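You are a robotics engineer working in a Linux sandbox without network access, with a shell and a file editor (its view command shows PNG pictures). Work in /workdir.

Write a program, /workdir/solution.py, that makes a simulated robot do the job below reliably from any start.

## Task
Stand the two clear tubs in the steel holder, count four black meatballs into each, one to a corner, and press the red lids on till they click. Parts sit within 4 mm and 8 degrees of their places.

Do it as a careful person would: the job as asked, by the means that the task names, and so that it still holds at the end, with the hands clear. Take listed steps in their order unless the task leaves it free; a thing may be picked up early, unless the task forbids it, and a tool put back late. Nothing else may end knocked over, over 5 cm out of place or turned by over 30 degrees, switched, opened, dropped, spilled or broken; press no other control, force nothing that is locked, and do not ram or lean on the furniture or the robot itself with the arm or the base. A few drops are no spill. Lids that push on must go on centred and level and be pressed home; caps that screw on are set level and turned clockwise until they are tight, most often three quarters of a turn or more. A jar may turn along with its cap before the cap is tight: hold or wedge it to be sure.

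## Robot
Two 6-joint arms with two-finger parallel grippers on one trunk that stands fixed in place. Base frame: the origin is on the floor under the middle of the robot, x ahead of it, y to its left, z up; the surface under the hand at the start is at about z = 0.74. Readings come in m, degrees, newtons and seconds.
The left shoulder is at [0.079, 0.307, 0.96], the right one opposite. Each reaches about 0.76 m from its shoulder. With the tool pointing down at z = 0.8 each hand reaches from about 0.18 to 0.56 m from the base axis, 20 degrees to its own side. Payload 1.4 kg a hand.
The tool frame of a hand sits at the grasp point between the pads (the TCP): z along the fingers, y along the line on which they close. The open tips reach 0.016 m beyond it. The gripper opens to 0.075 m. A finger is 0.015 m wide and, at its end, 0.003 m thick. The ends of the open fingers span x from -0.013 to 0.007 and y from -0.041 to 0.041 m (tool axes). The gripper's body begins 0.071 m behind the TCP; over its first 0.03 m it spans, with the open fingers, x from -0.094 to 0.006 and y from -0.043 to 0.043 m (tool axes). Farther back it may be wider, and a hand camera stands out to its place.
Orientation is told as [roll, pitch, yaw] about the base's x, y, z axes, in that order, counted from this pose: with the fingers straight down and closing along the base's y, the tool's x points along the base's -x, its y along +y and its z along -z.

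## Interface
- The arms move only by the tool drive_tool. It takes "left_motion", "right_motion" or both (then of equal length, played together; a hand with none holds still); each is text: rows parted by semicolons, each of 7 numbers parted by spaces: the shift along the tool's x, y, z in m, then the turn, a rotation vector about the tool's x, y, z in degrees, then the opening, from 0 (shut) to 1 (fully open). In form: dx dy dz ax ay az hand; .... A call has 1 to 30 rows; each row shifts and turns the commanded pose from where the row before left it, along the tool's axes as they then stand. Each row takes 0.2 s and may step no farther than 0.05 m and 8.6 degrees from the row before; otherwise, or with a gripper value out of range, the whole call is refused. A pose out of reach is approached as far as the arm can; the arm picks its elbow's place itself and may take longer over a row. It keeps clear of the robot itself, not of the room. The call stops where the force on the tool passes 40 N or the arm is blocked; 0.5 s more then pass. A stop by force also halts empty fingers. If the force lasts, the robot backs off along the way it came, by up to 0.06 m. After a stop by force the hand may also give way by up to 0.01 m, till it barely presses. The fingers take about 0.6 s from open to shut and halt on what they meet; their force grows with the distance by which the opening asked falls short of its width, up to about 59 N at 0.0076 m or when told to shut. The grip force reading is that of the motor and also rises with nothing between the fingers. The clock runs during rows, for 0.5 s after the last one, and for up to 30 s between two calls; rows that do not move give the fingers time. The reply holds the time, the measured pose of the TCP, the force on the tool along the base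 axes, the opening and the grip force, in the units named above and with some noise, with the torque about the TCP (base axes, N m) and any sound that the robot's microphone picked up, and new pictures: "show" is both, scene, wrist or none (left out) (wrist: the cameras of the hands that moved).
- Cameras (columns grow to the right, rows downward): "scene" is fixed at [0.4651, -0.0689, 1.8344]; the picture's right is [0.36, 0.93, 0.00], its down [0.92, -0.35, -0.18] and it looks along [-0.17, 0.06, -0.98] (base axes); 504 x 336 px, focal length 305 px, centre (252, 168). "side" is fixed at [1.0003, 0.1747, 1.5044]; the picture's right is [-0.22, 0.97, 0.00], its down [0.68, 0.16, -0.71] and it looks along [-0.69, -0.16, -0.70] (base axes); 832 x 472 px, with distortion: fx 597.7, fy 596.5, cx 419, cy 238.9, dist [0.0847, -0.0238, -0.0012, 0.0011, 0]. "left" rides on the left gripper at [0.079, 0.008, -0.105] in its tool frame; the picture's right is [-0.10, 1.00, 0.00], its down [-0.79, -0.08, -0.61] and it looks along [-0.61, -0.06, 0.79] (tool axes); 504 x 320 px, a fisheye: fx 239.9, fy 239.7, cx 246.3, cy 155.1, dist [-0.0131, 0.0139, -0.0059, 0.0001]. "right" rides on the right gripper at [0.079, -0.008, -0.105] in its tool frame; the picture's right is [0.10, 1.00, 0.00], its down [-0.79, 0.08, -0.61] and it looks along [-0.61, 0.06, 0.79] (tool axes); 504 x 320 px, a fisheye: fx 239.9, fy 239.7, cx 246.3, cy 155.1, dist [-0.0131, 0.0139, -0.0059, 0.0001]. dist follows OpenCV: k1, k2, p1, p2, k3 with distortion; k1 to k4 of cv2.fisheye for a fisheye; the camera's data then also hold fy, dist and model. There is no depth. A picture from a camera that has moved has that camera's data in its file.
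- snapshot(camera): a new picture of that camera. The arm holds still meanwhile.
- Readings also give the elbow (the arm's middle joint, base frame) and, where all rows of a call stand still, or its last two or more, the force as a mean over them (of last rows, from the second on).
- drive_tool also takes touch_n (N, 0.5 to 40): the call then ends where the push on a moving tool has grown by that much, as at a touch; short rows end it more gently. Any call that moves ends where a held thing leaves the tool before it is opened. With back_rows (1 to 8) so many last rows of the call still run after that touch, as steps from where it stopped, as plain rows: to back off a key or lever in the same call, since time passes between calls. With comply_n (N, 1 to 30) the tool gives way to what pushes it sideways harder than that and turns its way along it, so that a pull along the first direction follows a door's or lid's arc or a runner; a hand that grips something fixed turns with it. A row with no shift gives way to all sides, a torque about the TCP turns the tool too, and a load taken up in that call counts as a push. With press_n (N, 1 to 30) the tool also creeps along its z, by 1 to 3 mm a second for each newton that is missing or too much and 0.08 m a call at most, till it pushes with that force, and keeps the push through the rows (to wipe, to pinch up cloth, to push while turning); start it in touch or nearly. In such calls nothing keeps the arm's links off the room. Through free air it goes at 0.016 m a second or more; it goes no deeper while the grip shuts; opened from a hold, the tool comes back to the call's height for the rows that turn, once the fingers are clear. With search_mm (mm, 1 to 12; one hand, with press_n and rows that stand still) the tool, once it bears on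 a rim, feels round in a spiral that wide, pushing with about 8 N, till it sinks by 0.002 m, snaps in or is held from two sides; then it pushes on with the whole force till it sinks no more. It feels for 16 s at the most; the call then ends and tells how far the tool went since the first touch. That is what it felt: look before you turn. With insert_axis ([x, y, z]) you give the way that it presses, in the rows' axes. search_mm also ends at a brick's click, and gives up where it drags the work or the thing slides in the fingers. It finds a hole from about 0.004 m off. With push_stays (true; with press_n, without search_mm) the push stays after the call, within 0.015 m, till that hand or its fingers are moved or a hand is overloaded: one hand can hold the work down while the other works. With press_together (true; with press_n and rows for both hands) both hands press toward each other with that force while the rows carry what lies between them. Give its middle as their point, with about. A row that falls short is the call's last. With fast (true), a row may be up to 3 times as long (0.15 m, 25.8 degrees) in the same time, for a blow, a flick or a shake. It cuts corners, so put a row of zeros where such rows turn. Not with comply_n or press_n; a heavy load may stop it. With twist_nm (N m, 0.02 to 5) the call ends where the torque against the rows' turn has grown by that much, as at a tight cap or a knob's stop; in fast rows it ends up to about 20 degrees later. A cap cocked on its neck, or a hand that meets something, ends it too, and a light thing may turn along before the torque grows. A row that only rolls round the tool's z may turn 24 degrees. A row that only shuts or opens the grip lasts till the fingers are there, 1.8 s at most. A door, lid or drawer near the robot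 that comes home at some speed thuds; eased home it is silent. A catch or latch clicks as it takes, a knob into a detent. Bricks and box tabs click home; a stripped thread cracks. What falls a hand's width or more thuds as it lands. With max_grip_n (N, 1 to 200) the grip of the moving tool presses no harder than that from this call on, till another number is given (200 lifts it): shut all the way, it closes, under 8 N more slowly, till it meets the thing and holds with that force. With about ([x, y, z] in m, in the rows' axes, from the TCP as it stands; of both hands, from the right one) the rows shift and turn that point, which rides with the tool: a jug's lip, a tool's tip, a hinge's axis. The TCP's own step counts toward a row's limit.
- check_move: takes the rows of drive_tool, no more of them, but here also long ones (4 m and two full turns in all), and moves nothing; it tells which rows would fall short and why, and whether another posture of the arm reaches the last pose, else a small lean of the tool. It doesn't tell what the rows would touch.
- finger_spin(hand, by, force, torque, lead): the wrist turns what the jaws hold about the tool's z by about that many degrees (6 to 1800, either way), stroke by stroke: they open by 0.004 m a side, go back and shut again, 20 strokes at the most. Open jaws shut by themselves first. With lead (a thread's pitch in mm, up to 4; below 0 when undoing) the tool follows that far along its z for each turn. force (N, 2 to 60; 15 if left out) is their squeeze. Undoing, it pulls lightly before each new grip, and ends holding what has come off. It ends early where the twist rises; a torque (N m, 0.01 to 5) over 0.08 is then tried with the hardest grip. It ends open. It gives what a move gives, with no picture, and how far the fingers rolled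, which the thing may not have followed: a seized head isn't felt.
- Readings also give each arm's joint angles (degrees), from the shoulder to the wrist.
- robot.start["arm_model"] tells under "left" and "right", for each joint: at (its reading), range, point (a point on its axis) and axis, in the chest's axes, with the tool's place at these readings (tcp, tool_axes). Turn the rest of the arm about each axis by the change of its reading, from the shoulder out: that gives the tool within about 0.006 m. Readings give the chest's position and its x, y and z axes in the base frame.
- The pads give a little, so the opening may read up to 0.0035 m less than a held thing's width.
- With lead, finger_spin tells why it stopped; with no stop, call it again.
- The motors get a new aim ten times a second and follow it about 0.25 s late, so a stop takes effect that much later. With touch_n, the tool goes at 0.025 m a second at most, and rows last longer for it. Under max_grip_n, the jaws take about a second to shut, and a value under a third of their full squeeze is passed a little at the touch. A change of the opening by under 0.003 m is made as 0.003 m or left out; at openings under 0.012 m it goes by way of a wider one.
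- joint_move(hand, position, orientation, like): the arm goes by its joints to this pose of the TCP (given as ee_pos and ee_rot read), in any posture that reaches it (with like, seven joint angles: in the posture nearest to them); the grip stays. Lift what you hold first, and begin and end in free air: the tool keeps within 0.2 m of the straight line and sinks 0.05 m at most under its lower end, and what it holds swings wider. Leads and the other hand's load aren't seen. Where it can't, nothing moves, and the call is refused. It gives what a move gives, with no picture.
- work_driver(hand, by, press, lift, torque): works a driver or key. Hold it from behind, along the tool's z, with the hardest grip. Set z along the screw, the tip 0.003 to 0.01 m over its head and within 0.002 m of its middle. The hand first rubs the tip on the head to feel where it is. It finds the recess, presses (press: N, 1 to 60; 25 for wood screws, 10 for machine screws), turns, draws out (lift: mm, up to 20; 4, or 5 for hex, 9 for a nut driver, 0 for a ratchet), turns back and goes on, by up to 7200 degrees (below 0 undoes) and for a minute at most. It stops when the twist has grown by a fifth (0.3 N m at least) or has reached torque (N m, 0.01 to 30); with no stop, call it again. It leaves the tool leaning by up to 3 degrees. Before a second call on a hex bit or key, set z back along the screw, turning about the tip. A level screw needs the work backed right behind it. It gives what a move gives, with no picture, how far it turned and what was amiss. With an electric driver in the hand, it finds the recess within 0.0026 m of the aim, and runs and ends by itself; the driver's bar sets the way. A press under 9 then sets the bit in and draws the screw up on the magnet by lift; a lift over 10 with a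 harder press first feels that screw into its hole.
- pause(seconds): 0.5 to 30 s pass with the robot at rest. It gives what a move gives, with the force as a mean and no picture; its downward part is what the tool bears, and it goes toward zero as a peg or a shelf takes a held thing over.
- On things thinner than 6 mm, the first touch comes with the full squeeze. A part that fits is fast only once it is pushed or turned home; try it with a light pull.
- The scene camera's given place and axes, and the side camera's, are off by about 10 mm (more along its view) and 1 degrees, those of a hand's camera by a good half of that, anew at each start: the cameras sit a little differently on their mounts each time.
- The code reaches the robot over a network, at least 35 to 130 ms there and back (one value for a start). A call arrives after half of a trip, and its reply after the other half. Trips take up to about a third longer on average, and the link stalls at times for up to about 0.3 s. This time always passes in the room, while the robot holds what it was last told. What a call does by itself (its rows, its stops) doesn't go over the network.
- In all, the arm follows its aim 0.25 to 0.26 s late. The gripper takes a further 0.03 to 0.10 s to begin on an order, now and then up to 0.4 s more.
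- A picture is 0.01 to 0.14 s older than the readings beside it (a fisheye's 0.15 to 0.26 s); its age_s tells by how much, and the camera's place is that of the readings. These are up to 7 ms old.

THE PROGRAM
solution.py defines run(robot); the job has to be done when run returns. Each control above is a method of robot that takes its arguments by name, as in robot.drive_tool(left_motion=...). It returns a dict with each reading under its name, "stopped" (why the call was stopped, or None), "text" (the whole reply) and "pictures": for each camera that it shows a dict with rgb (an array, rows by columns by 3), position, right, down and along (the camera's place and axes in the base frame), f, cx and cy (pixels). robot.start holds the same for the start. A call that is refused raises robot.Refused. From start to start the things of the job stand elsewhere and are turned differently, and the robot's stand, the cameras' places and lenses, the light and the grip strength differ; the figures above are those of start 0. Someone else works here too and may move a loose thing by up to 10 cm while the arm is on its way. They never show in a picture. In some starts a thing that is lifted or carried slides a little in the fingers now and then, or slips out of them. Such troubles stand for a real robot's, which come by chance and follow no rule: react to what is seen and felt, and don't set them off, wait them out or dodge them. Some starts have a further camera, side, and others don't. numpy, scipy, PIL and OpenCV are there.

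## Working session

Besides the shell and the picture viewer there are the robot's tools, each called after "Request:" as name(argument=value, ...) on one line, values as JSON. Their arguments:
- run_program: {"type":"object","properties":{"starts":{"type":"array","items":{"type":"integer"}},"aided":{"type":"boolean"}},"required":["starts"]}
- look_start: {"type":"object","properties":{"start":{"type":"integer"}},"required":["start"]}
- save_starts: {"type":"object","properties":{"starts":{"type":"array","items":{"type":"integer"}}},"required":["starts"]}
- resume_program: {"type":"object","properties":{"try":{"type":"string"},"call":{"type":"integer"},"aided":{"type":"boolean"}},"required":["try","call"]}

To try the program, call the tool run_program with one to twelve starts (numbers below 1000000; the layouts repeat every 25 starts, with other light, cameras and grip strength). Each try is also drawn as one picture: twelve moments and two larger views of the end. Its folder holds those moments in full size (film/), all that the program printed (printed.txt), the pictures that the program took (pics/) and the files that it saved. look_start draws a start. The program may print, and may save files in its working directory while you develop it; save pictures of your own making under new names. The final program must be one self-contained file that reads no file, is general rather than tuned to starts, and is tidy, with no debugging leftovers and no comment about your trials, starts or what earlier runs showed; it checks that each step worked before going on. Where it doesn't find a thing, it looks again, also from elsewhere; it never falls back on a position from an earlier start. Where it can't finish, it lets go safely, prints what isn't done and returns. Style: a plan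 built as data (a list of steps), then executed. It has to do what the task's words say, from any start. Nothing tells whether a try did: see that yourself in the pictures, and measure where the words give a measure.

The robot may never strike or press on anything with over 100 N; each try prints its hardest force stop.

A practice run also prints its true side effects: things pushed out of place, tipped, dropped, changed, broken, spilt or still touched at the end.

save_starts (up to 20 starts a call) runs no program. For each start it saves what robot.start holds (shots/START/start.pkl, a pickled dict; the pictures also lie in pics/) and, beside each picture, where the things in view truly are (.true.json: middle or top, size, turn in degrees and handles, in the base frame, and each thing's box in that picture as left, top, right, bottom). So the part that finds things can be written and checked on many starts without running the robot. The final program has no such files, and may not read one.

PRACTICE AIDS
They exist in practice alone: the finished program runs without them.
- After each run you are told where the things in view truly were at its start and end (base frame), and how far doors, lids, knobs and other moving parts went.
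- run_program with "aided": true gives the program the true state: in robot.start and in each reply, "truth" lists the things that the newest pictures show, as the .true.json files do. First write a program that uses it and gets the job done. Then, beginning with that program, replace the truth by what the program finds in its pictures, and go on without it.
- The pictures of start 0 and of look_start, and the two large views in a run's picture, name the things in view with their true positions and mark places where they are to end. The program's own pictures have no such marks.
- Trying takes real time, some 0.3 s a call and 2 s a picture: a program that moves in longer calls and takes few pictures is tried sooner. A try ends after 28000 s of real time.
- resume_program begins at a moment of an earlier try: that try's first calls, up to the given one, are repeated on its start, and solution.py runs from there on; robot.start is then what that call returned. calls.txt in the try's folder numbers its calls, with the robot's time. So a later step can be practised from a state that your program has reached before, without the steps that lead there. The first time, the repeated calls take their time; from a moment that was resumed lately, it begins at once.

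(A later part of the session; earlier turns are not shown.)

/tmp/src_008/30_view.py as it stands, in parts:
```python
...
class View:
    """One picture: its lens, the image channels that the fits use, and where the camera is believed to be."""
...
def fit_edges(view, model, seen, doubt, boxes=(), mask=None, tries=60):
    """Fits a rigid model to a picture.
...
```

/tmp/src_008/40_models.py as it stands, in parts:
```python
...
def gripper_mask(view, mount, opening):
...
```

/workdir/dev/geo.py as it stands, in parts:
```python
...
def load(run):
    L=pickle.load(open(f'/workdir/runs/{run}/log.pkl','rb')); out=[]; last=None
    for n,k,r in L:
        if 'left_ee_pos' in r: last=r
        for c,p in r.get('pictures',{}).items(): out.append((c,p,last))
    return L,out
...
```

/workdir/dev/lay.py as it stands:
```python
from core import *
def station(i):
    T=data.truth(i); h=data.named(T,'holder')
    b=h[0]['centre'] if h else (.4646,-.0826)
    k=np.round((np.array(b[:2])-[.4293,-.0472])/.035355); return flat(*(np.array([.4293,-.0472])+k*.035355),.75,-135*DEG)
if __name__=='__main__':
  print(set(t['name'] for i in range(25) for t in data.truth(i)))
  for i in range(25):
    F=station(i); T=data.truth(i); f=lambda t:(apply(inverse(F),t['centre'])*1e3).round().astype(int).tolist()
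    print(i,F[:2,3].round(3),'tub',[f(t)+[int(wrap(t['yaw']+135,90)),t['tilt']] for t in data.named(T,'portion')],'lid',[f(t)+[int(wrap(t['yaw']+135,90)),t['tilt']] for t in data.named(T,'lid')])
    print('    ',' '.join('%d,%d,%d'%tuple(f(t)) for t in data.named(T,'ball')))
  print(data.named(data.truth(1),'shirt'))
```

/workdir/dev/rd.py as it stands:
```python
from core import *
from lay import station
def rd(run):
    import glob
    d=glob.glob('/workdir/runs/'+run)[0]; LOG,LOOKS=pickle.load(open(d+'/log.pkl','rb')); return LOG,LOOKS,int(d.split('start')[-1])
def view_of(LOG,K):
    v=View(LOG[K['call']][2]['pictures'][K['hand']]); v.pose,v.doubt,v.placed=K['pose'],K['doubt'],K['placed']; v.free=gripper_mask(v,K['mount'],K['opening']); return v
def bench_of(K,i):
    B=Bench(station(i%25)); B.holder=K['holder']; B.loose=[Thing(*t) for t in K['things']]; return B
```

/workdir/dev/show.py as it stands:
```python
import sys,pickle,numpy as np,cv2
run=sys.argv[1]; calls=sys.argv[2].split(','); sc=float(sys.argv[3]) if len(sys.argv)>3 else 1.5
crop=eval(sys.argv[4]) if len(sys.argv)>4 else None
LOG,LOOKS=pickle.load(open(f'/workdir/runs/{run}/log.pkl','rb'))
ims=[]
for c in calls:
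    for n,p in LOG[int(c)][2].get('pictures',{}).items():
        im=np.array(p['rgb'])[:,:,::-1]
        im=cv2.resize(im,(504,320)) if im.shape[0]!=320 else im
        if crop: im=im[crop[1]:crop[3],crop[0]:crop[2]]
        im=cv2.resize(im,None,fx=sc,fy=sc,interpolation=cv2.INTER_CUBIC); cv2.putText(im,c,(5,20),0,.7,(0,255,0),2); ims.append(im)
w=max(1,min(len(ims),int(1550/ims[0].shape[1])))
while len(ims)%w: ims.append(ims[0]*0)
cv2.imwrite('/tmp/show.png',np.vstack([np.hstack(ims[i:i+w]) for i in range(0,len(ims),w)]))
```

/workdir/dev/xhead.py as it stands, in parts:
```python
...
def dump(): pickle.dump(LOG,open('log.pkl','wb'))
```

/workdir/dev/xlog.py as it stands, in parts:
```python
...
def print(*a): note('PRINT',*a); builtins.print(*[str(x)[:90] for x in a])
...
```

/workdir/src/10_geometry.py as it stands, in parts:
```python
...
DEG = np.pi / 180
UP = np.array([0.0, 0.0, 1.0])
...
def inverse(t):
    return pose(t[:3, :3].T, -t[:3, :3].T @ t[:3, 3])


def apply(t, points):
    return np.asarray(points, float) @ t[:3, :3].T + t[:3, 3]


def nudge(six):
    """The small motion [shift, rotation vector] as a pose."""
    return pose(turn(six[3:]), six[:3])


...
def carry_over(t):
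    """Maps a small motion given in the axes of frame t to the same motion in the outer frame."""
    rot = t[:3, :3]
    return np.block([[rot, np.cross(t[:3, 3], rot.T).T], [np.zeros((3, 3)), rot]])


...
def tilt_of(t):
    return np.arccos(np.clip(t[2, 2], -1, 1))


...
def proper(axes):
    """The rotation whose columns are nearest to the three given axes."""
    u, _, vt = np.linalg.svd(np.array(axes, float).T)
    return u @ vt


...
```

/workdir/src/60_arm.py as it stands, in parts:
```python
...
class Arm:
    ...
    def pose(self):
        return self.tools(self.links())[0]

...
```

```bash
cd /workdir/dev; for r in 010_start101 012_start102 012_start126 012_start138; do echo $r; OMP_NUM_THREADS=1 python drops.py $r | sed 's/  */ /g' | cut -c1-200; done
```

```text
010_start101
87 [16.3 17.7 44.8] -> [16.3 17.7 14.8] [16.3 17.7 14.8] [16.3 17.7 14.8] y [1. 0.3] lean 3 2 7
101 [15.6 12.7 44.8] -> [14.1 12.7 14.8] [14.1 12.7 14.8] [14.1 12.7 14.8] y [-0.9 0.5] lean 2 1 0
116 [15.6 12.7 42.8] -> [14.8 13.4 14.8] [14.8 13.4 14.8] [14.8 13.4 14.8] y [ 1. -0.] lean 2 1 2
130 [14.8 19.1 40.8] -> [14.1 14.1 14.8] [14.1 14.1 14.8] [14.1 14.1 14.8] y [-1. 0.] lean 2 1 49
012_start102
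51 [16.3 14.8 45.8] -> [16.3 16.3 14.8] [16.3 16.3 14.8] [16.3 16.3 14.8] y [0.9 0.5] lean 4 1 0
63 [13.4 13.4 47.8] -> [13.4 13.4 14.8] [13.4 13.4 14.8] [13.4 13.4 14.8] y [-0.9 0.5] lean 4 2 0
74 [14.8 13.4 46.8] -> [14.8 13.4 14.8] [14.8 13.4 14.8] [14.8 13.4 14.8] y [ 1. -0.2] lean 3 1 0
87 [15.6 17. 42.8] -> [15.6 11.3 14.8] [15.6 11.3 14.8] [15.6 11.3 14.8] y [-1. 0.2] lean 3 1 45
99 [17.4 16.6 42.8] -> [16.7 17.3 14.8] [16.7 17.3 14.8] [16.7 17.3 14.8] y [ 0.7 -0.7] lean 3 0 0
112 [14.6 15.1 47.8] -> [13.9 14.4 14.8] [13.9 14.4 14.8] [13.9 14.4 14.8] y [-0.7 0.7] lean 22 1 0
125 [13. 15.3 47.8] -> [13. 15.3 14.8] [13. 15.3 14.8] [13. 15.3 14.8] y [0.3 1. ] lean 22 0 0
161 [15.1 16. 43.8] -> [15.1 16. 14.8] [15.1 16. 14.8] [15.1 16. 14.8] y [-0.5 -0.9] lean 38 52 52
012_start126
70 [14.1 15.6 46.8] -> [12.7 15.6 14.8] [12.7 15.6 14.8] [12.7 15.6 14.8] y [-1. -0.] lean 1 1 0
84 [17. 19.8 43.8] -> [17. 12.7 15.8] [17. 12.7 15.8] [17. 12.7 15.8] y [1. 0.] lean 1 1 30
96 [14.8 16.3 45.8] -> [14.8 16.3 14.8] [14.8 16.3 14.8] [14.8 16.3 14.8] y [-1. -0.2] lean 2 1 0
109 [16.3 13.4 45.8] -> [17. 12.7 14.8] [17. 12.7 14.8] [17. 12.7 14.8] y [ 1. -0.] lean 2 1 0
121 [15.3 15.8 44.8] -> [15.3 15.8 14.8] [15.3 15.8 14.8] [15.3 15.8 14.8] y [-1. -0.] lean 1 0 0
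134 [14.6 13.7 47.8] -> [14.6 13.7 14.8] [14.6 13.7 14.8] [14.6 13.7 14.8] y [-0.6 0.8] lean 29 81 81
149 [14.8 14.8 45.8] -> [14.8 14.8 14.8] [14.8 14.8 14.8] [14.8 14.8 14.8] y [0.3 1. ] lean 42 99 100
220 [ 9.9 14.1 34.8] -> [12. 17.7 13.8] [12. 17.7 13.8] [12. 17.7 13.8] y [-0. -1.] lean 20 124 103
012_start138
109 [20.6 14.5 38.8] -> [17.7 12. 10.8] [17.7 12. 11.8] [17.7 12. 11.8] y [-0. -1.] lean 22 1 36
136 [ 8.1 17.5 40.8] -> [10.6 14.8 16.8] [10.4 15.2 16.8] [10.4 15.2 16.8] y [1. 0.3] lean 2 0 7
153 [19.9 18.4 38.8] -> [16.4 16.1 11.8] [16.4 16.1 11.8] [16.4 16.1 11.8] y [-1. -0.3] lean 12 0 40
184 [12.7 18.7 36.8] -> [10.1 17.2 15.8] [10.1 17.2 15.8] [10.1 17.2 15.8] y [-0.9 0.3] lean 31 131 125
```

```bash
cd /workdir/dev; cat > /tmp/dec.py <<'E'
import sys; sys.path.insert(0,'/workdir/dev')
from rd import *
np.set_printoptions(precision=1,suppress=True,linewidth=220)
A=[]
for run in sys.argv[1:]:
    LOG,LOOKS,s=rd(run); Fi=inverse(station(s%25))
    for c,(n,k,r) in enumerate(LOG):
        h='right' if 'right_motion' in k else 'left'
        if k.get('max_grip_n')==200 and .022<LOG[c-1][2].get(h+'_gripper_width',0)<.0305 and LOG[c-1][2][h+'_grasp_force']>3:
            K=[K for K in LOOKS if K['call']<c][-1]; est=(K['tool']@K['hold'])[:3,3]
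            near=lambda T,name:min((apply(Fi,t['centre']) for t in T if name in t['name']),key=lambda p:np.linalg.norm(p-est))
            t0=near(LOG[K['call']][2]['truth'],'ball'); t1=near(LOG[c-1][2]['truth'],'ball'); tub=near(LOG[c-1][2]['truth'],'portion')
            tp=min((t for t in K['tubs'] if t is not None),key=lambda t:np.linalg.norm(t[:3,3]-est))[:3,3]
            aim=tp[:2]+np.sign(est[:2]-tp[:2])*.0156
            moved=(Fi[:3,:3]@(np.array(LOG[c-1][2][h+'_ee_pos'])-LOG[K['call']][2][h+'_ee_pos']))
            row=np.r_[(est-t0)[:2],(est+moved)[:2]-aim,(t1-t0-moved)[:2],(tp-tub)[:2],np.array([np.sign(tub[0])*.048,.0084])-tub[:2],t1[:2]-tub[:2]-(aim-tp[:2])]*1e3; A.append(row)
            print(c,c-1-K['call'],'ballerr',row[:2],'miss',row[2:4],'unread',row[4:6],'tuberr',row[6:8],'seaterr',row[8:10],'total',row[10:], 'cam',(K['pose'][:2,3]-est[:2])*1e3)
A=np.array(A); print(A.mean(0),'\n',A.std(0))
E
OMP_NUM_THREADS=1 python /tmp/dec.py 010_start101 012_start102 012_start126 | sed 's/  */ /g'
```

```text
87 0 ballerr [-0.5 -1.3] miss [-0.6 0.2] unread [0. 0.] tuberr [-0.5 0.6] seaterr [-0.7 -0.4] total [-0.7 2.1] cam [ -6.5 -74.9]
101 0 ballerr [ 0.8 -2. ] miss [0.8 0.7] unread [0. 0.] tuberr [-0.1 0.1] seaterr [ 0. -1.1] total [-0. 2.9] cam [ 44. -57.8]
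116 1 ballerr [-0.5 -2. ] miss [0.9 0.7] unread [-0.8 0.1] tuberr [-0.6 0.1] seaterr [ 0. -1.1] total [0. 2.9] cam [ 10.4 -71. ]
130 1 ballerr [ 0.2 -3. ] miss [0.8 1.1] unread [-0.5 -0.8] tuberr [-0.8 0.2] seaterr [ 0. -1.1] total [-0.8 3.5] cam [ 10.3 -71.7]
51 1 ballerr [-0.3 0.2] miss [-0.1 1.1] unread [ 0.1 -1. ] tuberr [-1. -0.7] seaterr [ 0.7 -0.4] total [-0.7 -0.8] cam [-40.2 -64.8]
63 1 ballerr [ 1.3 -2.9] miss [-0.4 1.7] unread [ 0.6 -1.9] tuberr [-1.1 -0.5] seaterr [ 0.7 -0.4] total [-2.2 2.2] cam [ 34.1 -64.8]
74 0 ballerr [-2.3 -1.7] miss [-0.1 0.7] unread [0. 0.] tuberr [-1.4 -0.2] seaterr [ 0.7 -0.4] total [0.8 2.2] cam [-20.9 -71.7]
87 1 ballerr [-0.9 -1.1] miss [0.4 1.2] unread [-0.5 -1.1] tuberr [-0.9 0.2] seaterr [ 0.7 -0.4] total [-0. 1.4] cam [-21.2 -71.4]
99 0 ballerr [ 0.8 -1.2] miss [-0.1 -0.8] unread [0. 0.] tuberr [-1.2 0.3] seaterr [-0.9 -0.4] total [-2.1 0.7] cam [ 50.4 -53.1]
112 2 ballerr [ 0.3 -0.1] miss [0.8 0.6] unread [-0.3 -0.6] tuberr [-0.9 0.6] seaterr [-0.9 -0.4] total [-0.8 0.8] cam [ 74.5 -77.1]
125 1 ballerr [-1.8 0.2] miss [ 1.5 -0.5] unread [0. 0.6] tuberr [-0.4 0.2] seaterr [-0.9 -0.4] total [2.9 0. ] cam [102.7 -30.3]
161 1 ballerr [0.8 0.8] miss [-0.1 -0.4] unread [-0.1 0.4] tuberr [0.3 1.4] seaterr [-0.2 0.3] total [-0.8 0.7] cam [104.2 -63.2]
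70 7 ballerr [-0.9 0.7] miss [ 3.1 -0.4] unread [-2.1 1.3] tuberr [-0.5 -0.3] seaterr [ 0.7 -0.4] total [ 1.5 -0. ] cam [-9.1 70. ]
84 0 ballerr [-2.2 4.1] miss [-0.2 0.2] unread [0. 0.] tuberr [-0.6 -0.2] seaterr [ 0.7 -0.4] total [ 1.4 -4.2] cam [-8.5 69.6]
96 0 ballerr [-1.2 -0.4] miss [ 0.2 -0.8] unread [0. 0.] tuberr [-0.6 -0.3] seaterr [ 0.7 -0.4] total [ 0.8 -0.7] cam [-27.1 65.8]
109 2 ballerr [-1.5 2.1] miss [-1. 0.6] unread [ 0.7 -0.3] tuberr [-0.6 -0.4] seaterr [ 0.7 -0.4] total [ 0.7 -2.2] cam [-8.1 67.2]
121 0 ballerr [ 0.2 -0.1] miss [-0.5 -0.8] unread [0. 0.] tuberr [0.8 0.7] seaterr [ 0.6 -0.4] total [ 0. -0.] cam [-9.5 69.9]
134 1 ballerr [ 2.1 -1.3] miss [0.9 1. ] unread [-0.5 -0.5] tuberr [0.9 0.4] seaterr [ 0.6 -0.4] total [-0.8 2.2] cam [100. -47.5]
149 1 ballerr [-0.2 -0.9] miss [ 0.2 -0.1] unread [-0.1 -0.6] tuberr [0.5 0.5] seaterr [ 0.6 -0.4] total [0.8 0.8] cam [117.9 -23.2]
220 2 ballerr [5.7 0.5] miss [ 0.1 -0. ] unread [ 0.1 -0.2] tuberr [-0.2 -0.7] seaterr [-0.2 -1.1] total [-5.7 -1.5] cam [97.8 7.6]
[-0. -0.5 0.3 0.3 -0.2 -0.2 -0.4 0.1 0.2 -0.5 -0.3 0.6] 
 [1.7 1.6 0.9 0.7 0.5 0.7 0.6 0.5 0.6 0.3 1.7 1.8]
```

```bash
cd /workdir; awk '/===== stand tub 2/,/===== put ball 1/' runs/012_start138/notes.txt | cut -c1-170 | tail -14; awk '/===== press the lid onto tub 2/,0' runs/012_start138/notes.txt | cut -c1-170 | head -24; python dev/show.py 012_start138 $(awk '/===== stand tub 2/,/===== put ball 1/' runs/012_start138/notes.txt | grep -E "look" | tail -2 | sed 's/\].*//;s/\[//' | paste -sd,) 1.5
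```

```text
[80] look r 0.73/164 local [ 0.3 -0.4  0.6 -0.1 -0.3 -0. ] held err [-4.9  0.  -5.2] yaw -0.4 tilt 8.7/16 in [-1.4 -1.1 28.3]
[81]   glide [-2.8  0.3  2.4 -0.   0.8 -0.5] F [-5.2  1.8 -0.3]
[81] look r 0.75/158 local [-1.1 -0.7  1.2 -0.2 -0.2  0. ] held err [-2.7  0.6 -4.9] yaw -0.8 tilt 1.9/7 in [-0.1 -1.2 28.3]
[88]   trim 7 False [-0.5 -0.3  2.   0.1  0.6  0. ]
[89] look r 0.71/167 local [-0.1 -0.6  1.4 -0.4 -0.3 -0.2] held err [-4.6 -0.8 -4.1] yaw -0.3 tilt 0.5/6 in [-1.4 -0.9 28.3]
[91]   trim 2 True [ 0.1  0.   1.1  0.3 -0.3 -0.3]
[92]   glide [-2.5  0.8 -1.9  0.1  0.4  0.2] F [ 1.9 -1.4  5.2]
[92] look r 0.76/149 local [-0.  -0.5  1.7 -0.5 -0.4 -0.2] held err [-4.3 -1.3 -4.3] yaw -1.1 tilt 0.7/7 in [-1.4 -0.1 28.3]
[93]   fingers 75.0 -> 74.5 0.1N
[94]   glide [-0.3 -0.7  1.2 -0.1  0.2 -0.2] F [ 0.8  0.2 -1.9]
[95]   travel 1 [49, 9, 100] [ 0.   0.2  0.4 -0.3 -0.   0.2]
[95] look r 0.81/183 local [-0.8 -1.5  0.7 -0.1 -0.4 -0.1] 
[95] inspect err [-5.1 -0.8 -5.6] yaw 1.0 tilt 0.0/9 {} []
[95] ===== put ball 1 into tub 1 cpu 61
[186] ===== press the lid onto tub 2 cpu 120
[186] grasp right lid [160, 139, 1] cost 3.8 open 42 lean 0 yaw -43
[187]   travel 1 [-129, -591, 269] [-0.9  0.2 -0.7  2.1 -0.2 -0.7]
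[188]   travel 1 [158, 140, 84] [-0.1 -0.1  0.   0.5 -0.1 -0.1]
[188] look r 0.77/74 local [ 1.4  0.5 -0.5 -0.1  0.2 -0.1] 
[188]   shown ['lid 1.91 err [-1.3 -0.3  0.3] yaw 0.5 tilt 0.5/0']
[188] grasp right lid [158, 138, 0] cost 0.6 open 42 lean 0 yaw -43
[189]   glide [ 0.1 -0.8  0.4  0.2 -0.3  0.1] F [-0.2 -0.1  0.5]
[189] look r 0.80/67 local [ 0.7  1.  -0.7 -0.1  0.4 -0.3] 
[189]   shown ['lid 1.90 err [-1.6 -0.8 -0.9] yaw 0.3 tilt 1.0/0']
[190]   trim 1 True [-0.2 -1.2 -0.8  0.5 -0.7  0.7]
[191]   glide [ 0.3 -0.5  2.4 -0.   0.2  0.1] F [-1.5  0.4  3.4]
[194]   trim 3 False [-3.5  1.6  1.5  0.5  1.1  0.2]
[195]   fingers 0.0 -> 20.8 30.7N
[195] look r 0.82/62 local [ 0.9  0.7 -1.3 -0.1  0.3 -0.3] held err [-1.6 -1.1 -1.8] yaw 0.4 tilt 1.4/0 in [-2.5 -0.3 26.8]
[196]   glide [-1.1  0.   1.9  0.3  0.5  0.1] F [-0.6 -0.1 -1.3]
[197]   travel 1 [51, 6, 92] [-0.4  0.3 -0.8  0.2 -0.1 -0.2]
[197] look r 0.83/160 local [-0.4  1.2  0.5 -0.1 -0.2 -0.2] held err [0.2 0.3 1.9] yaw -0.3 tilt 1.3/2 in [-0.2 -0.2 26.3]
[198]   glide [-4.   1.1 -4.5 -0.5  1.   0.1] F [-2.6 -0.3  9.6]
[198] look r 0.83/159 local [-0.3  1.4  2.6 -0.2 -0.2 -0.1] held err [-0.2  0.3  1.5] yaw 0.2 tilt 1.1/2 in [-0.3  0.2 26.2]
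[205]   trim 7 False [-1.5 -0.1 -7.8 -1.1  0.5  0.2]
[206] look r 0.82/158 local [-0.3  1.   2.3 -0.  -0.6 -0.2] held err [0.4 1.  2.1] yaw -0.2 tilt 1.7/2 in [-0.2  0.2 26.1]
[213]   trim 7 False [ 1.4 -2.6 -8.7 -1.6  0.2 -0.1]
[214] look r 0.83/157 local [-0.7  0.9  1.2 -0.  -0.2 -0.1] held err [0.  0.7 2.2] yaw 0.4 tilt 1.4/2 in [-0.2  0.3 26. ]
```

View /tmp/show.png

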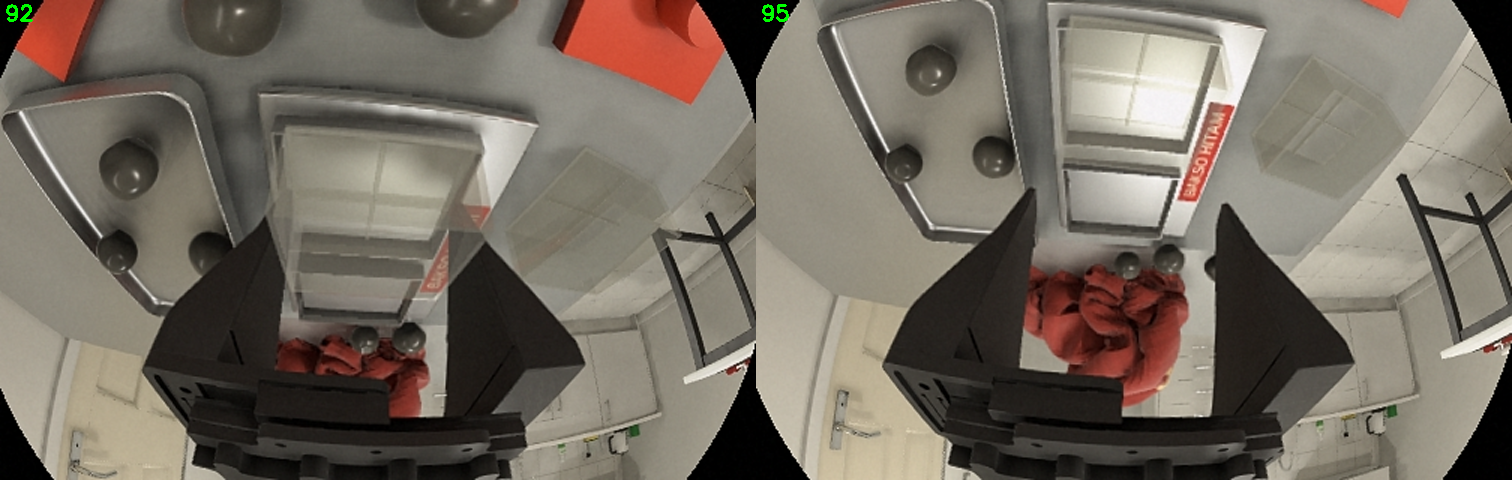

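```bash
cd /workdir/dev; cat > tubset.py <<'E'
from rd import *
import glob
S=[]
for d in sorted(glob.glob('/workdir/runs/0*')):
    try: LOG,LOOKS,s=rd(d.split('/')[-1])
    except Exception as e: continue
    for K in LOOKS:
        if K.get('held')!='tub' or not K.get('truth') or not K['placed'] or 'mount' not in K: continue
        tool=K['pose']@inverse(K['mount']); t=min((t for t in K['truth'] if 'portion' in t[0]),key=lambda t:np.linalg.norm(t[1]-tool[:3,3]))
        S.append(dict(run=d[-12:],call=K['call'],pic=LOG[K['call']][2]['pictures'][K['hand']],pose=K['pose'],doubt=K['doubt'],mount=K['mount'],opening=K['opening'],hold=K['hold'],true=t,tool=tool))
pickle.dump(S,open('/tmp/tubset.pkl','wb')); print(len(S))
E
cat > t_tub2.py <<'E'
from rd import *
np.set_printoptions(precision=1,suppress=True,linewidth=220)
S=pickle.load(open('/tmp/tubset.pkl','rb'))
def views():
    for s in S:
        v=View(s['pic']); v.pose,v.doubt=s['pose'],s['doubt']; v.free=gripper_mask(v,s['mount'],s['opening']); yield s,v
def err(s,hold):
    w=s['tool']@hold; return np.r_[(apply(w,[0,0,.0168])-s['true'][1])*1e3,tilt_of(w)/DEG-s['true'][3]]
def fit(s,v,hold,play,tries=30,model=tub_edges):
    up=s['tool'][2,:3]; level=pose(proper([np.cross([0,1,0],up),[0,1,0],up]),apply(hold,.0215*UP)); to=carry_over(inverse(hold)@level)
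    f=fit_edges(v,model,inverse(s['mount'])@hold,to@np.diag(play**2)@to.T,tries=tries); return f,s['mount']@f.pose
def shifted(s,hold,a,b,c):
    up=s['tool'][2,:3]; level=pose(proper([np.cross([0,1,0],up),[0,1,0],up]),apply(hold,.0215*UP))
    return level@nudge(np.array([a,0,b,0,c,0]))@inverse(level)@hold
if __name__=='__main__':
  for s,v in views():
    R=[]
    for a,b,c in itertools.product((-.006,0,.006),(-.006,0,.006),(-12,0,12)):
        f,h=fit(s,v,shifted(s,s['hold'],a,b,c*DEG),np.array([.003,.0005,.003,.7*DEG,6*DEG,1*DEG]),12); R.append((f.support,f.score,f.count,err(s,h)))
    good=[r for r in R if np.abs(r[3]).max()<2.2]; bad=[r for r in R if np.abs(r[3]).max()>3.5]
    g=max(good,key=lambda r:r[0],default=(0,0,0,0)); b=max(bad,key=lambda r:r[0],default=(0,0,0,0))
    print(s['run'][-3:],s['call'],'was',err(s,s['hold']),'| good %d %.2f %.0f %d'%(len(good),*g[:3]),'| bad %.2f %.0f %d'%b[:3],b[3],'<<<' if b[0]>g[0] else '')
E
OMP_NUM_THREADS=1 python tubset.py; time OMP_NUM_THREADS=1 python t_tub2.py | sed 's/  */ /g'
```

```text
78
t16 15 was [-0.9 -0.4 -0.4 3.2] | good 14 0.55 93 111 | bad 0.38 51 86 [-1.1 -2.1 2.2 16.7] 
t16 16 was [-0.5 -0.6 -0.3 -2. ] | good 26 0.52 99 111 | bad 0.30 35 78 [-0.3 3.9 9.2 18. ] 
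t16 23 was [-0.6 -0.2 0.2 -2. ] | good 26 0.50 87 111 | bad 0.25 40 107 [-0.5 11.2 7.3 10.1] 
t16 28 was [-0.9 -1. -0. -3.2] | good 1 0.53 94 109 | bad 0.50 67 89 [-1. -3.4 0.6 4.8] 
t16 42 was [-0.2 -0.5 -1.2 0.5] | good 21 0.56 96 102 | bad 0.41 53 91 [-7.3 0.8 1. 9.8] 
t16 43 was [-0.8 0.5 -0.2 -0.4] | good 22 0.59 100 102 | bad 0.42 71 102 [ 8.4 -0.1 -6.4 17.8] 
t16 45 was [-6. -0.7 -4.1 -0.5] | good 0 0.00 0 0 | bad 0.58 96 104 [-6.1 -0.9 -4.2 -0.6] <<<
101 16 was [ 0.3 -2.2 1.4 0.8] | good 22 0.63 107 111 | bad 0.25 40 109 [ 0.1 -11.1 4.7 15.9] 
101 18 was [-1.8 0.2 0.1 0.2] | good 16 0.65 118 109 | bad 0.54 87 102 [-2.6 1.8 9.4 18.5] 
101 19 was [-0.8 0.3 0.7 -0.7] | good 14 0.61 105 109 | bad 0.55 97 109 [-1.1 3.4 11.8 17.4] 
101 21 was [-0.6 0.1 -0.3 -0.6] | good 18 0.62 106 111 | bad 0.57 108 111 [-0.9 3.1 10.6 17. ] 
101 39 was [-1.4 -0.6 1.1 1.1] | good 25 0.62 101 103 | bad 0.56 86 92 [-2.3 -0.2 5.6 4.4] 
113 18 was [-2.1 -2.6 -0.8 0.8] | good 0 0.00 0 0 | bad 0.48 51 71 [-13.2 -3.1 5.9 17.4] <<<
113 20 was [-2.5 0.4 0.9 0.2] | good 0 0.00 0 0 | bad 0.49 71 94 [-7.6 -0.4 -0.9 12. ] <<<
113 21 was [-3.4 -0.6 -1. -1.7] | good 0 0.00 0 0 | bad 0.54 58 68 [-12.1 0.1 10.3 11.1] <<<
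113 29 was [-1.5 -0.1 -0. 0.3] | good 11 0.49 67 86 | bad 0.49 70 88 [-7.3 0.7 -4.7 2.2] <<<
113 37 was [-1.1 -0.1 0.5 1.8] | good 16 0.63 90 86 | bad 0.51 81 96 [-3.6 -0.5 -0.1 11.5] 
113 45 was [-0.7 0. 0.9 2. ] | good 0 0.00 0 0 | bad 0.58 80 88 [-9.4 -0.6 -5.6 6.4] <<<
113 57 was [-2. -1.9 -0.9 -0.9] | good 19 0.63 95 90 | bad 0.58 62 68 [-14.2 -2.4 4.7 19. ] 
113 75 was [ 1.1 -6.2 0.2 1.7] | good 0 0.00 0 0 | bad 0.57 81 85 [ 1.2 -6.4 0.1 1.7] <<<
113 77 was [-1.8 -0.9 -1.7 -0.5] | good 12 0.53 78 91 | bad 0.54 69 79 [ 1.3 -0.8 -5.9 20.2] <<<
113 78 was [ 0.6 -0.9 7.2 -8.8] | good 0 0.00 0 0 | bad 0.64 70 76 [ 0.4 -1.1 -5.2 15.1] <<<
113 86 was [ 1.9 -1.3 7. -1. ] | good 0 0.00 0 0 | bad 0.55 64 71 [14.3 -2.7 19.7 16.2] <<<
113 93 was [ 2.1 -1.9 8.4 -11.6] | good 0 0.00 0 0 | bad 0.50 67 80 [ 1.4 -6. -0.7 -0.4] <<<
113 100 was [-2.1 -2.7 0.9 1.3] | good 0 0.00 0 0 | bad 0.44 46 67 [-3.9 -2.5 12.3 19.6] <<<
113 102 was [-5.4 3.4 3. -2. ] | good 0 0.00 0 0 | bad 0.50 73 93 [-3.3 3.4 4.3 -2.1] <<<
113 103 was [-2.3 0.4 -3.8 -8.9] | good 8 0.50 65 87 | bad 0.52 57 77 [ -4.4 -1. -10.6 12. ] <<<
113 111 was [ 1. 0.4 0.7 -0.4] | good 12 0.54 68 82 | bad 0.54 63 77 [4.2 0. 9.1 5.9] <<<
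113 119 was [0.8 0.4 0.5 0.3] | good 7 0.46 58 84 | bad 0.47 63 85 [ 5.6 -0.6 5.7 -3.9] <<<
113 127 was [-0.8 0.3 0.8 -1.7] | good 11 0.48 69 87 | bad 0.49 68 85 [-3.7 0.1 2.6 10.8] <<<
113 135 was [-4.4 0.9 3. 2.4] | good 0 0.00 0 0 | bad 0.53 69 81 [-4. 0.9 3.2 2.6] <<<
113 137 was [-2.3 -0.6 0.3 4.6] | good 3 0.48 66 85 | bad 0.53 76 89 [-2. -0.3 2.4 17.2] <<<
113 142 was [ 11.4 -1.6 -13.9 4.2] | good 0 0.00 0 0 | bad 0.73 89 75 [ 7.2 4. -2.3 0. ] <<<
113 164 was [ 0.1 -3.4 0.4 1.8] | good 0 0.00 0 0 | bad 0.44 61 94 [-0.1 -4.6 9.2 18.5] <<<
113 167 was [-0.3 -0.6 -0.2 0.4] | good 26 0.58 92 103 | bad 0.48 69 92 [-0.9 0.9 8.3 17.3] 
113 168 was [-0.2 1. -1.7 -3.8] | good 0 0.00 0 0 | bad 0.60 95 96 [-0.1 1.1 -1.5 -3.6] <<<
113 176 was [-0.1 -1.1 -0.8 -1.5] | good 23 0.63 96 95 | bad 0.52 76 92 [1. 1.8 4.6 4.2] 
113 184 was [ -1.2 0.9 -12.4 -36.8] | good 0 0.00 0 0 | bad 0.42 54 76 [ -1. -1.1 -3.2 -22.2] <<<
113 192 was [ -0.5 0.9 -12.3 -37.1] | good 0 0.00 0 0 | bad 0.40 52 76 [ -0.7 0.2 -2.2 -22.2] <<<
113 200 was [ 0.3 1.8 -13.6 -47.8] | good 0 0.00 0 0 | bad 0.34 53 102 [ 1.4 11.3 -18.3 -44.5] <<<
102 17 was [ 0.9 -2.8 0.4 0.9] | good 0 0.00 0 0 | bad 0.49 86 111 [ 1.4 -3. 7.9 17.2] <<<
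102 19 was [-0.3 -0.5 -0.3 -0.3] | good 19 0.63 116 112 | bad 0.54 99 115 [-0.5 1.4 -0.1 6.3] 
102 20 was [ 0.4 -0.3 -0.1 -1.4] | good 17 0.63 111 112 | bad 0.59 109 117 [0.3 1.3 0.7 4.9] 
102 21 was [-1.2 0.9 0.6 1.4] | good 19 0.62 100 112 | bad 0.55 76 90 [-0.9 3.2 0.9 5.5] 
102 32 was [-0.9 -0.1 0.9 0.5] | good 25 0.62 107 108 | bad 0.38 56 96 [-6.6 0.9 3.3 9.4] 
102 34 was [0.5 0.7 1. 1.6] | good 15 0.66 123 107 | bad 0.65 116 104 [-1.5 0.7 -2.2 4. ] 
102 35 was [ 1.2 -0.4 0. -1.4] | good 22 0.71 129 106 | bad 0.49 95 111 [ 5.6 -0.3 -3.7 4.6] 
102 38 was [ 1. -0.7 0.1 -0.8] | good 3 0.63 116 108 | bad 0.65 114 106 [-5.6 -1. -3.7 1.1] <<<
126 17 was [ 0.4 -2.2 -0. 0.8] | good 22 0.64 123 121 | bad 0.44 84 122 [ 0.4 -1.4 5.3 10.7] 
126 19 was [-0.8 0.2 -0.9 -0.5] | good 18 0.60 109 121 | bad 0.56 101 112 [-1.5 3.3 11.1 17.7] 
126 20 was [-1. 0.3 -0.2 -0.9] | good 20 0.58 104 121 | bad 0.54 84 94 [-1.5 3. 0.2 8.3] 
126 22 was [-0.2 -0.2 -0.4 -0.3] | good 12 0.57 109 121 | bad 0.54 106 119 [-0.5 0.6 -3.8 9.1] 
126 23 was [-0.9 -0.3 0.8 -0.8] | good 14 0.56 103 121 | bad 0.57 114 127 [-0.8 1.2 0.2 5. ] <<<
126 37 was [-2.8 0.4 -1.2 -1.2] | good 0 0.00 0 0 | bad 0.46 70 99 [-4.5 0.5 -0.8 1.5] <<<
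126 39 was [ 0.6 1.5 -1. -1.3] | good 21 0.54 90 102 | bad 0.46 64 95 [-0.2 5.8 -8.2 5.1] 
126 40 was [ 0.8 1.2 -0.4 -1.8] | good 22 0.55 88 104 | bad 0.43 66 100 [ 0.3 -2.8 -10. 15.7] 
126 48 was [ 0.6 0.9 -0.7 -0.3] | good 18 0.52 84 104 | bad 0.44 63 91 [ 1.1 -1.3 -7.7 21. ] 
126 49 was [ 1.4 1.6 -0.3 -0.6] | good 16 0.49 80 104 | bad 0.48 74 104 [ 0.8 6.1 -3.5 2.9] 
138 17 was [-2.9 -2.4 -0.4 0.7] | good 0 0.00 0 0 | bad 0.59 89 88 [-8. -1.8 -1.7 1.1] <<<
138 19 was [-0.2 0.1 0.2 -0.6] | good 14 0.59 90 90 | bad 0.60 84 81 [ -6.4 0.7 -10.4 11.8] <<<
138 20 was [-0.1 0.1 0.7 -0.7] | good 13 0.56 87 92 | bad 0.53 85 93 [0.3 0. 6.4 7.3] 
138 22 was [ 0.1 0.4 0.4 -0.6] | good 13 0.59 93 93 | bad 0.55 82 83 [-4.9 1.4 -8.4 9.6] 
138 23 was [ 0.2 0.8 -0.1 -1.7] | good 8 0.53 86 92 | bad 0.56 82 83 [-4.4 1.4 -7.1 6. ] <<<
138 25 was [-0.7 0. 0.6 -1.5] | good 10 0.54 87 92 | bad 0.52 89 97 [-1.1 -0.2 3.6 9.4] 
138 26 was [ 0.2 -0.2 -0.1 -1.8] | good 14 0.60 94 93 | bad 0.56 83 83 [-4.5 1. -6.9 6. ] 
138 27 was [-7. 0.7 4.2 5.4] | good 0 0.00 0 0 | bad 0.52 71 89 [-7.7 0.6 3.8 5.4] <<<
138 29 was [-1.6 0.1 3. -0.1] | good 5 0.60 96 92 | bad 0.55 89 95 [-0.3 0.4 3.9 -0.3] 
138 30 was [-1.8 -0.7 3. -0.2] | good 5 0.59 93 92 | bad 0.65 89 83 [-3.1 -1.3 17.1 13.4] <<<
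138 38 was [ 4.1 0.2 4.9 -2.4] | good 0 0.00 0 0 | bad 0.59 90 91 [ 4.1 0.4 4.9 -2.4] <<<
138 47 was [ 6.1 -0.2 4.2 -8.1] | good 0 0.00 0 0 | bad 0.57 97 98 [ 6.6 -0.1 4.8 -7.7] <<<
138 48 was [ 0.9 -0.4 1.1 2.9] | good 0 0.00 0 0 | bad 0.58 91 92 [ 0.5 -0.7 2.8 -6.3] <<<
138 56 was [-3.6 0.8 2.9 12.4] | good 0 0.00 0 0 | bad 0.59 80 84 [ 3.7 -0.1 3.9 2.1] <<<
138 64 was [-4.5 0.5 1.8 12. ] | good 0 0.00 0 0 | bad 0.54 73 89 [ 9.7 0.8 12.1 -0. ] <<<
138 72 was [-4.8 0.3 2.5 12. ] | good 1 0.50 71 86 | bad 0.57 78 89 [ 9.4 0.8 12.8 -0.2] <<<
138 80 was [-4.9 0. -5.2 -7.3] | good 3 0.61 86 84 | bad 0.60 91 92 [-1.4 -0.4 -2.4 -5.6] 
138 81 was [-2.7 0.6 -4.9 -5.1] | good 5 0.61 85 86 | bad 0.68 106 98 [-0.6 -0.9 -3.1 -4.5] <<<
138 89 was [-4.6 -0.8 -4.1 -5.5] | good 4 0.62 86 85 | bad 0.64 88 89 [-5.3 0.5 -4.6 -4.6] <<<
138 92 was [-4.3 -1.3 -4.3 -6.3] | good 0 0.00 0 0 | bad 0.67 109 95 [-4.8 -1.3 -4.7 -5.6] <<<
real	1m7.695s
user	1m7.574s
sys	0m0.593s
```

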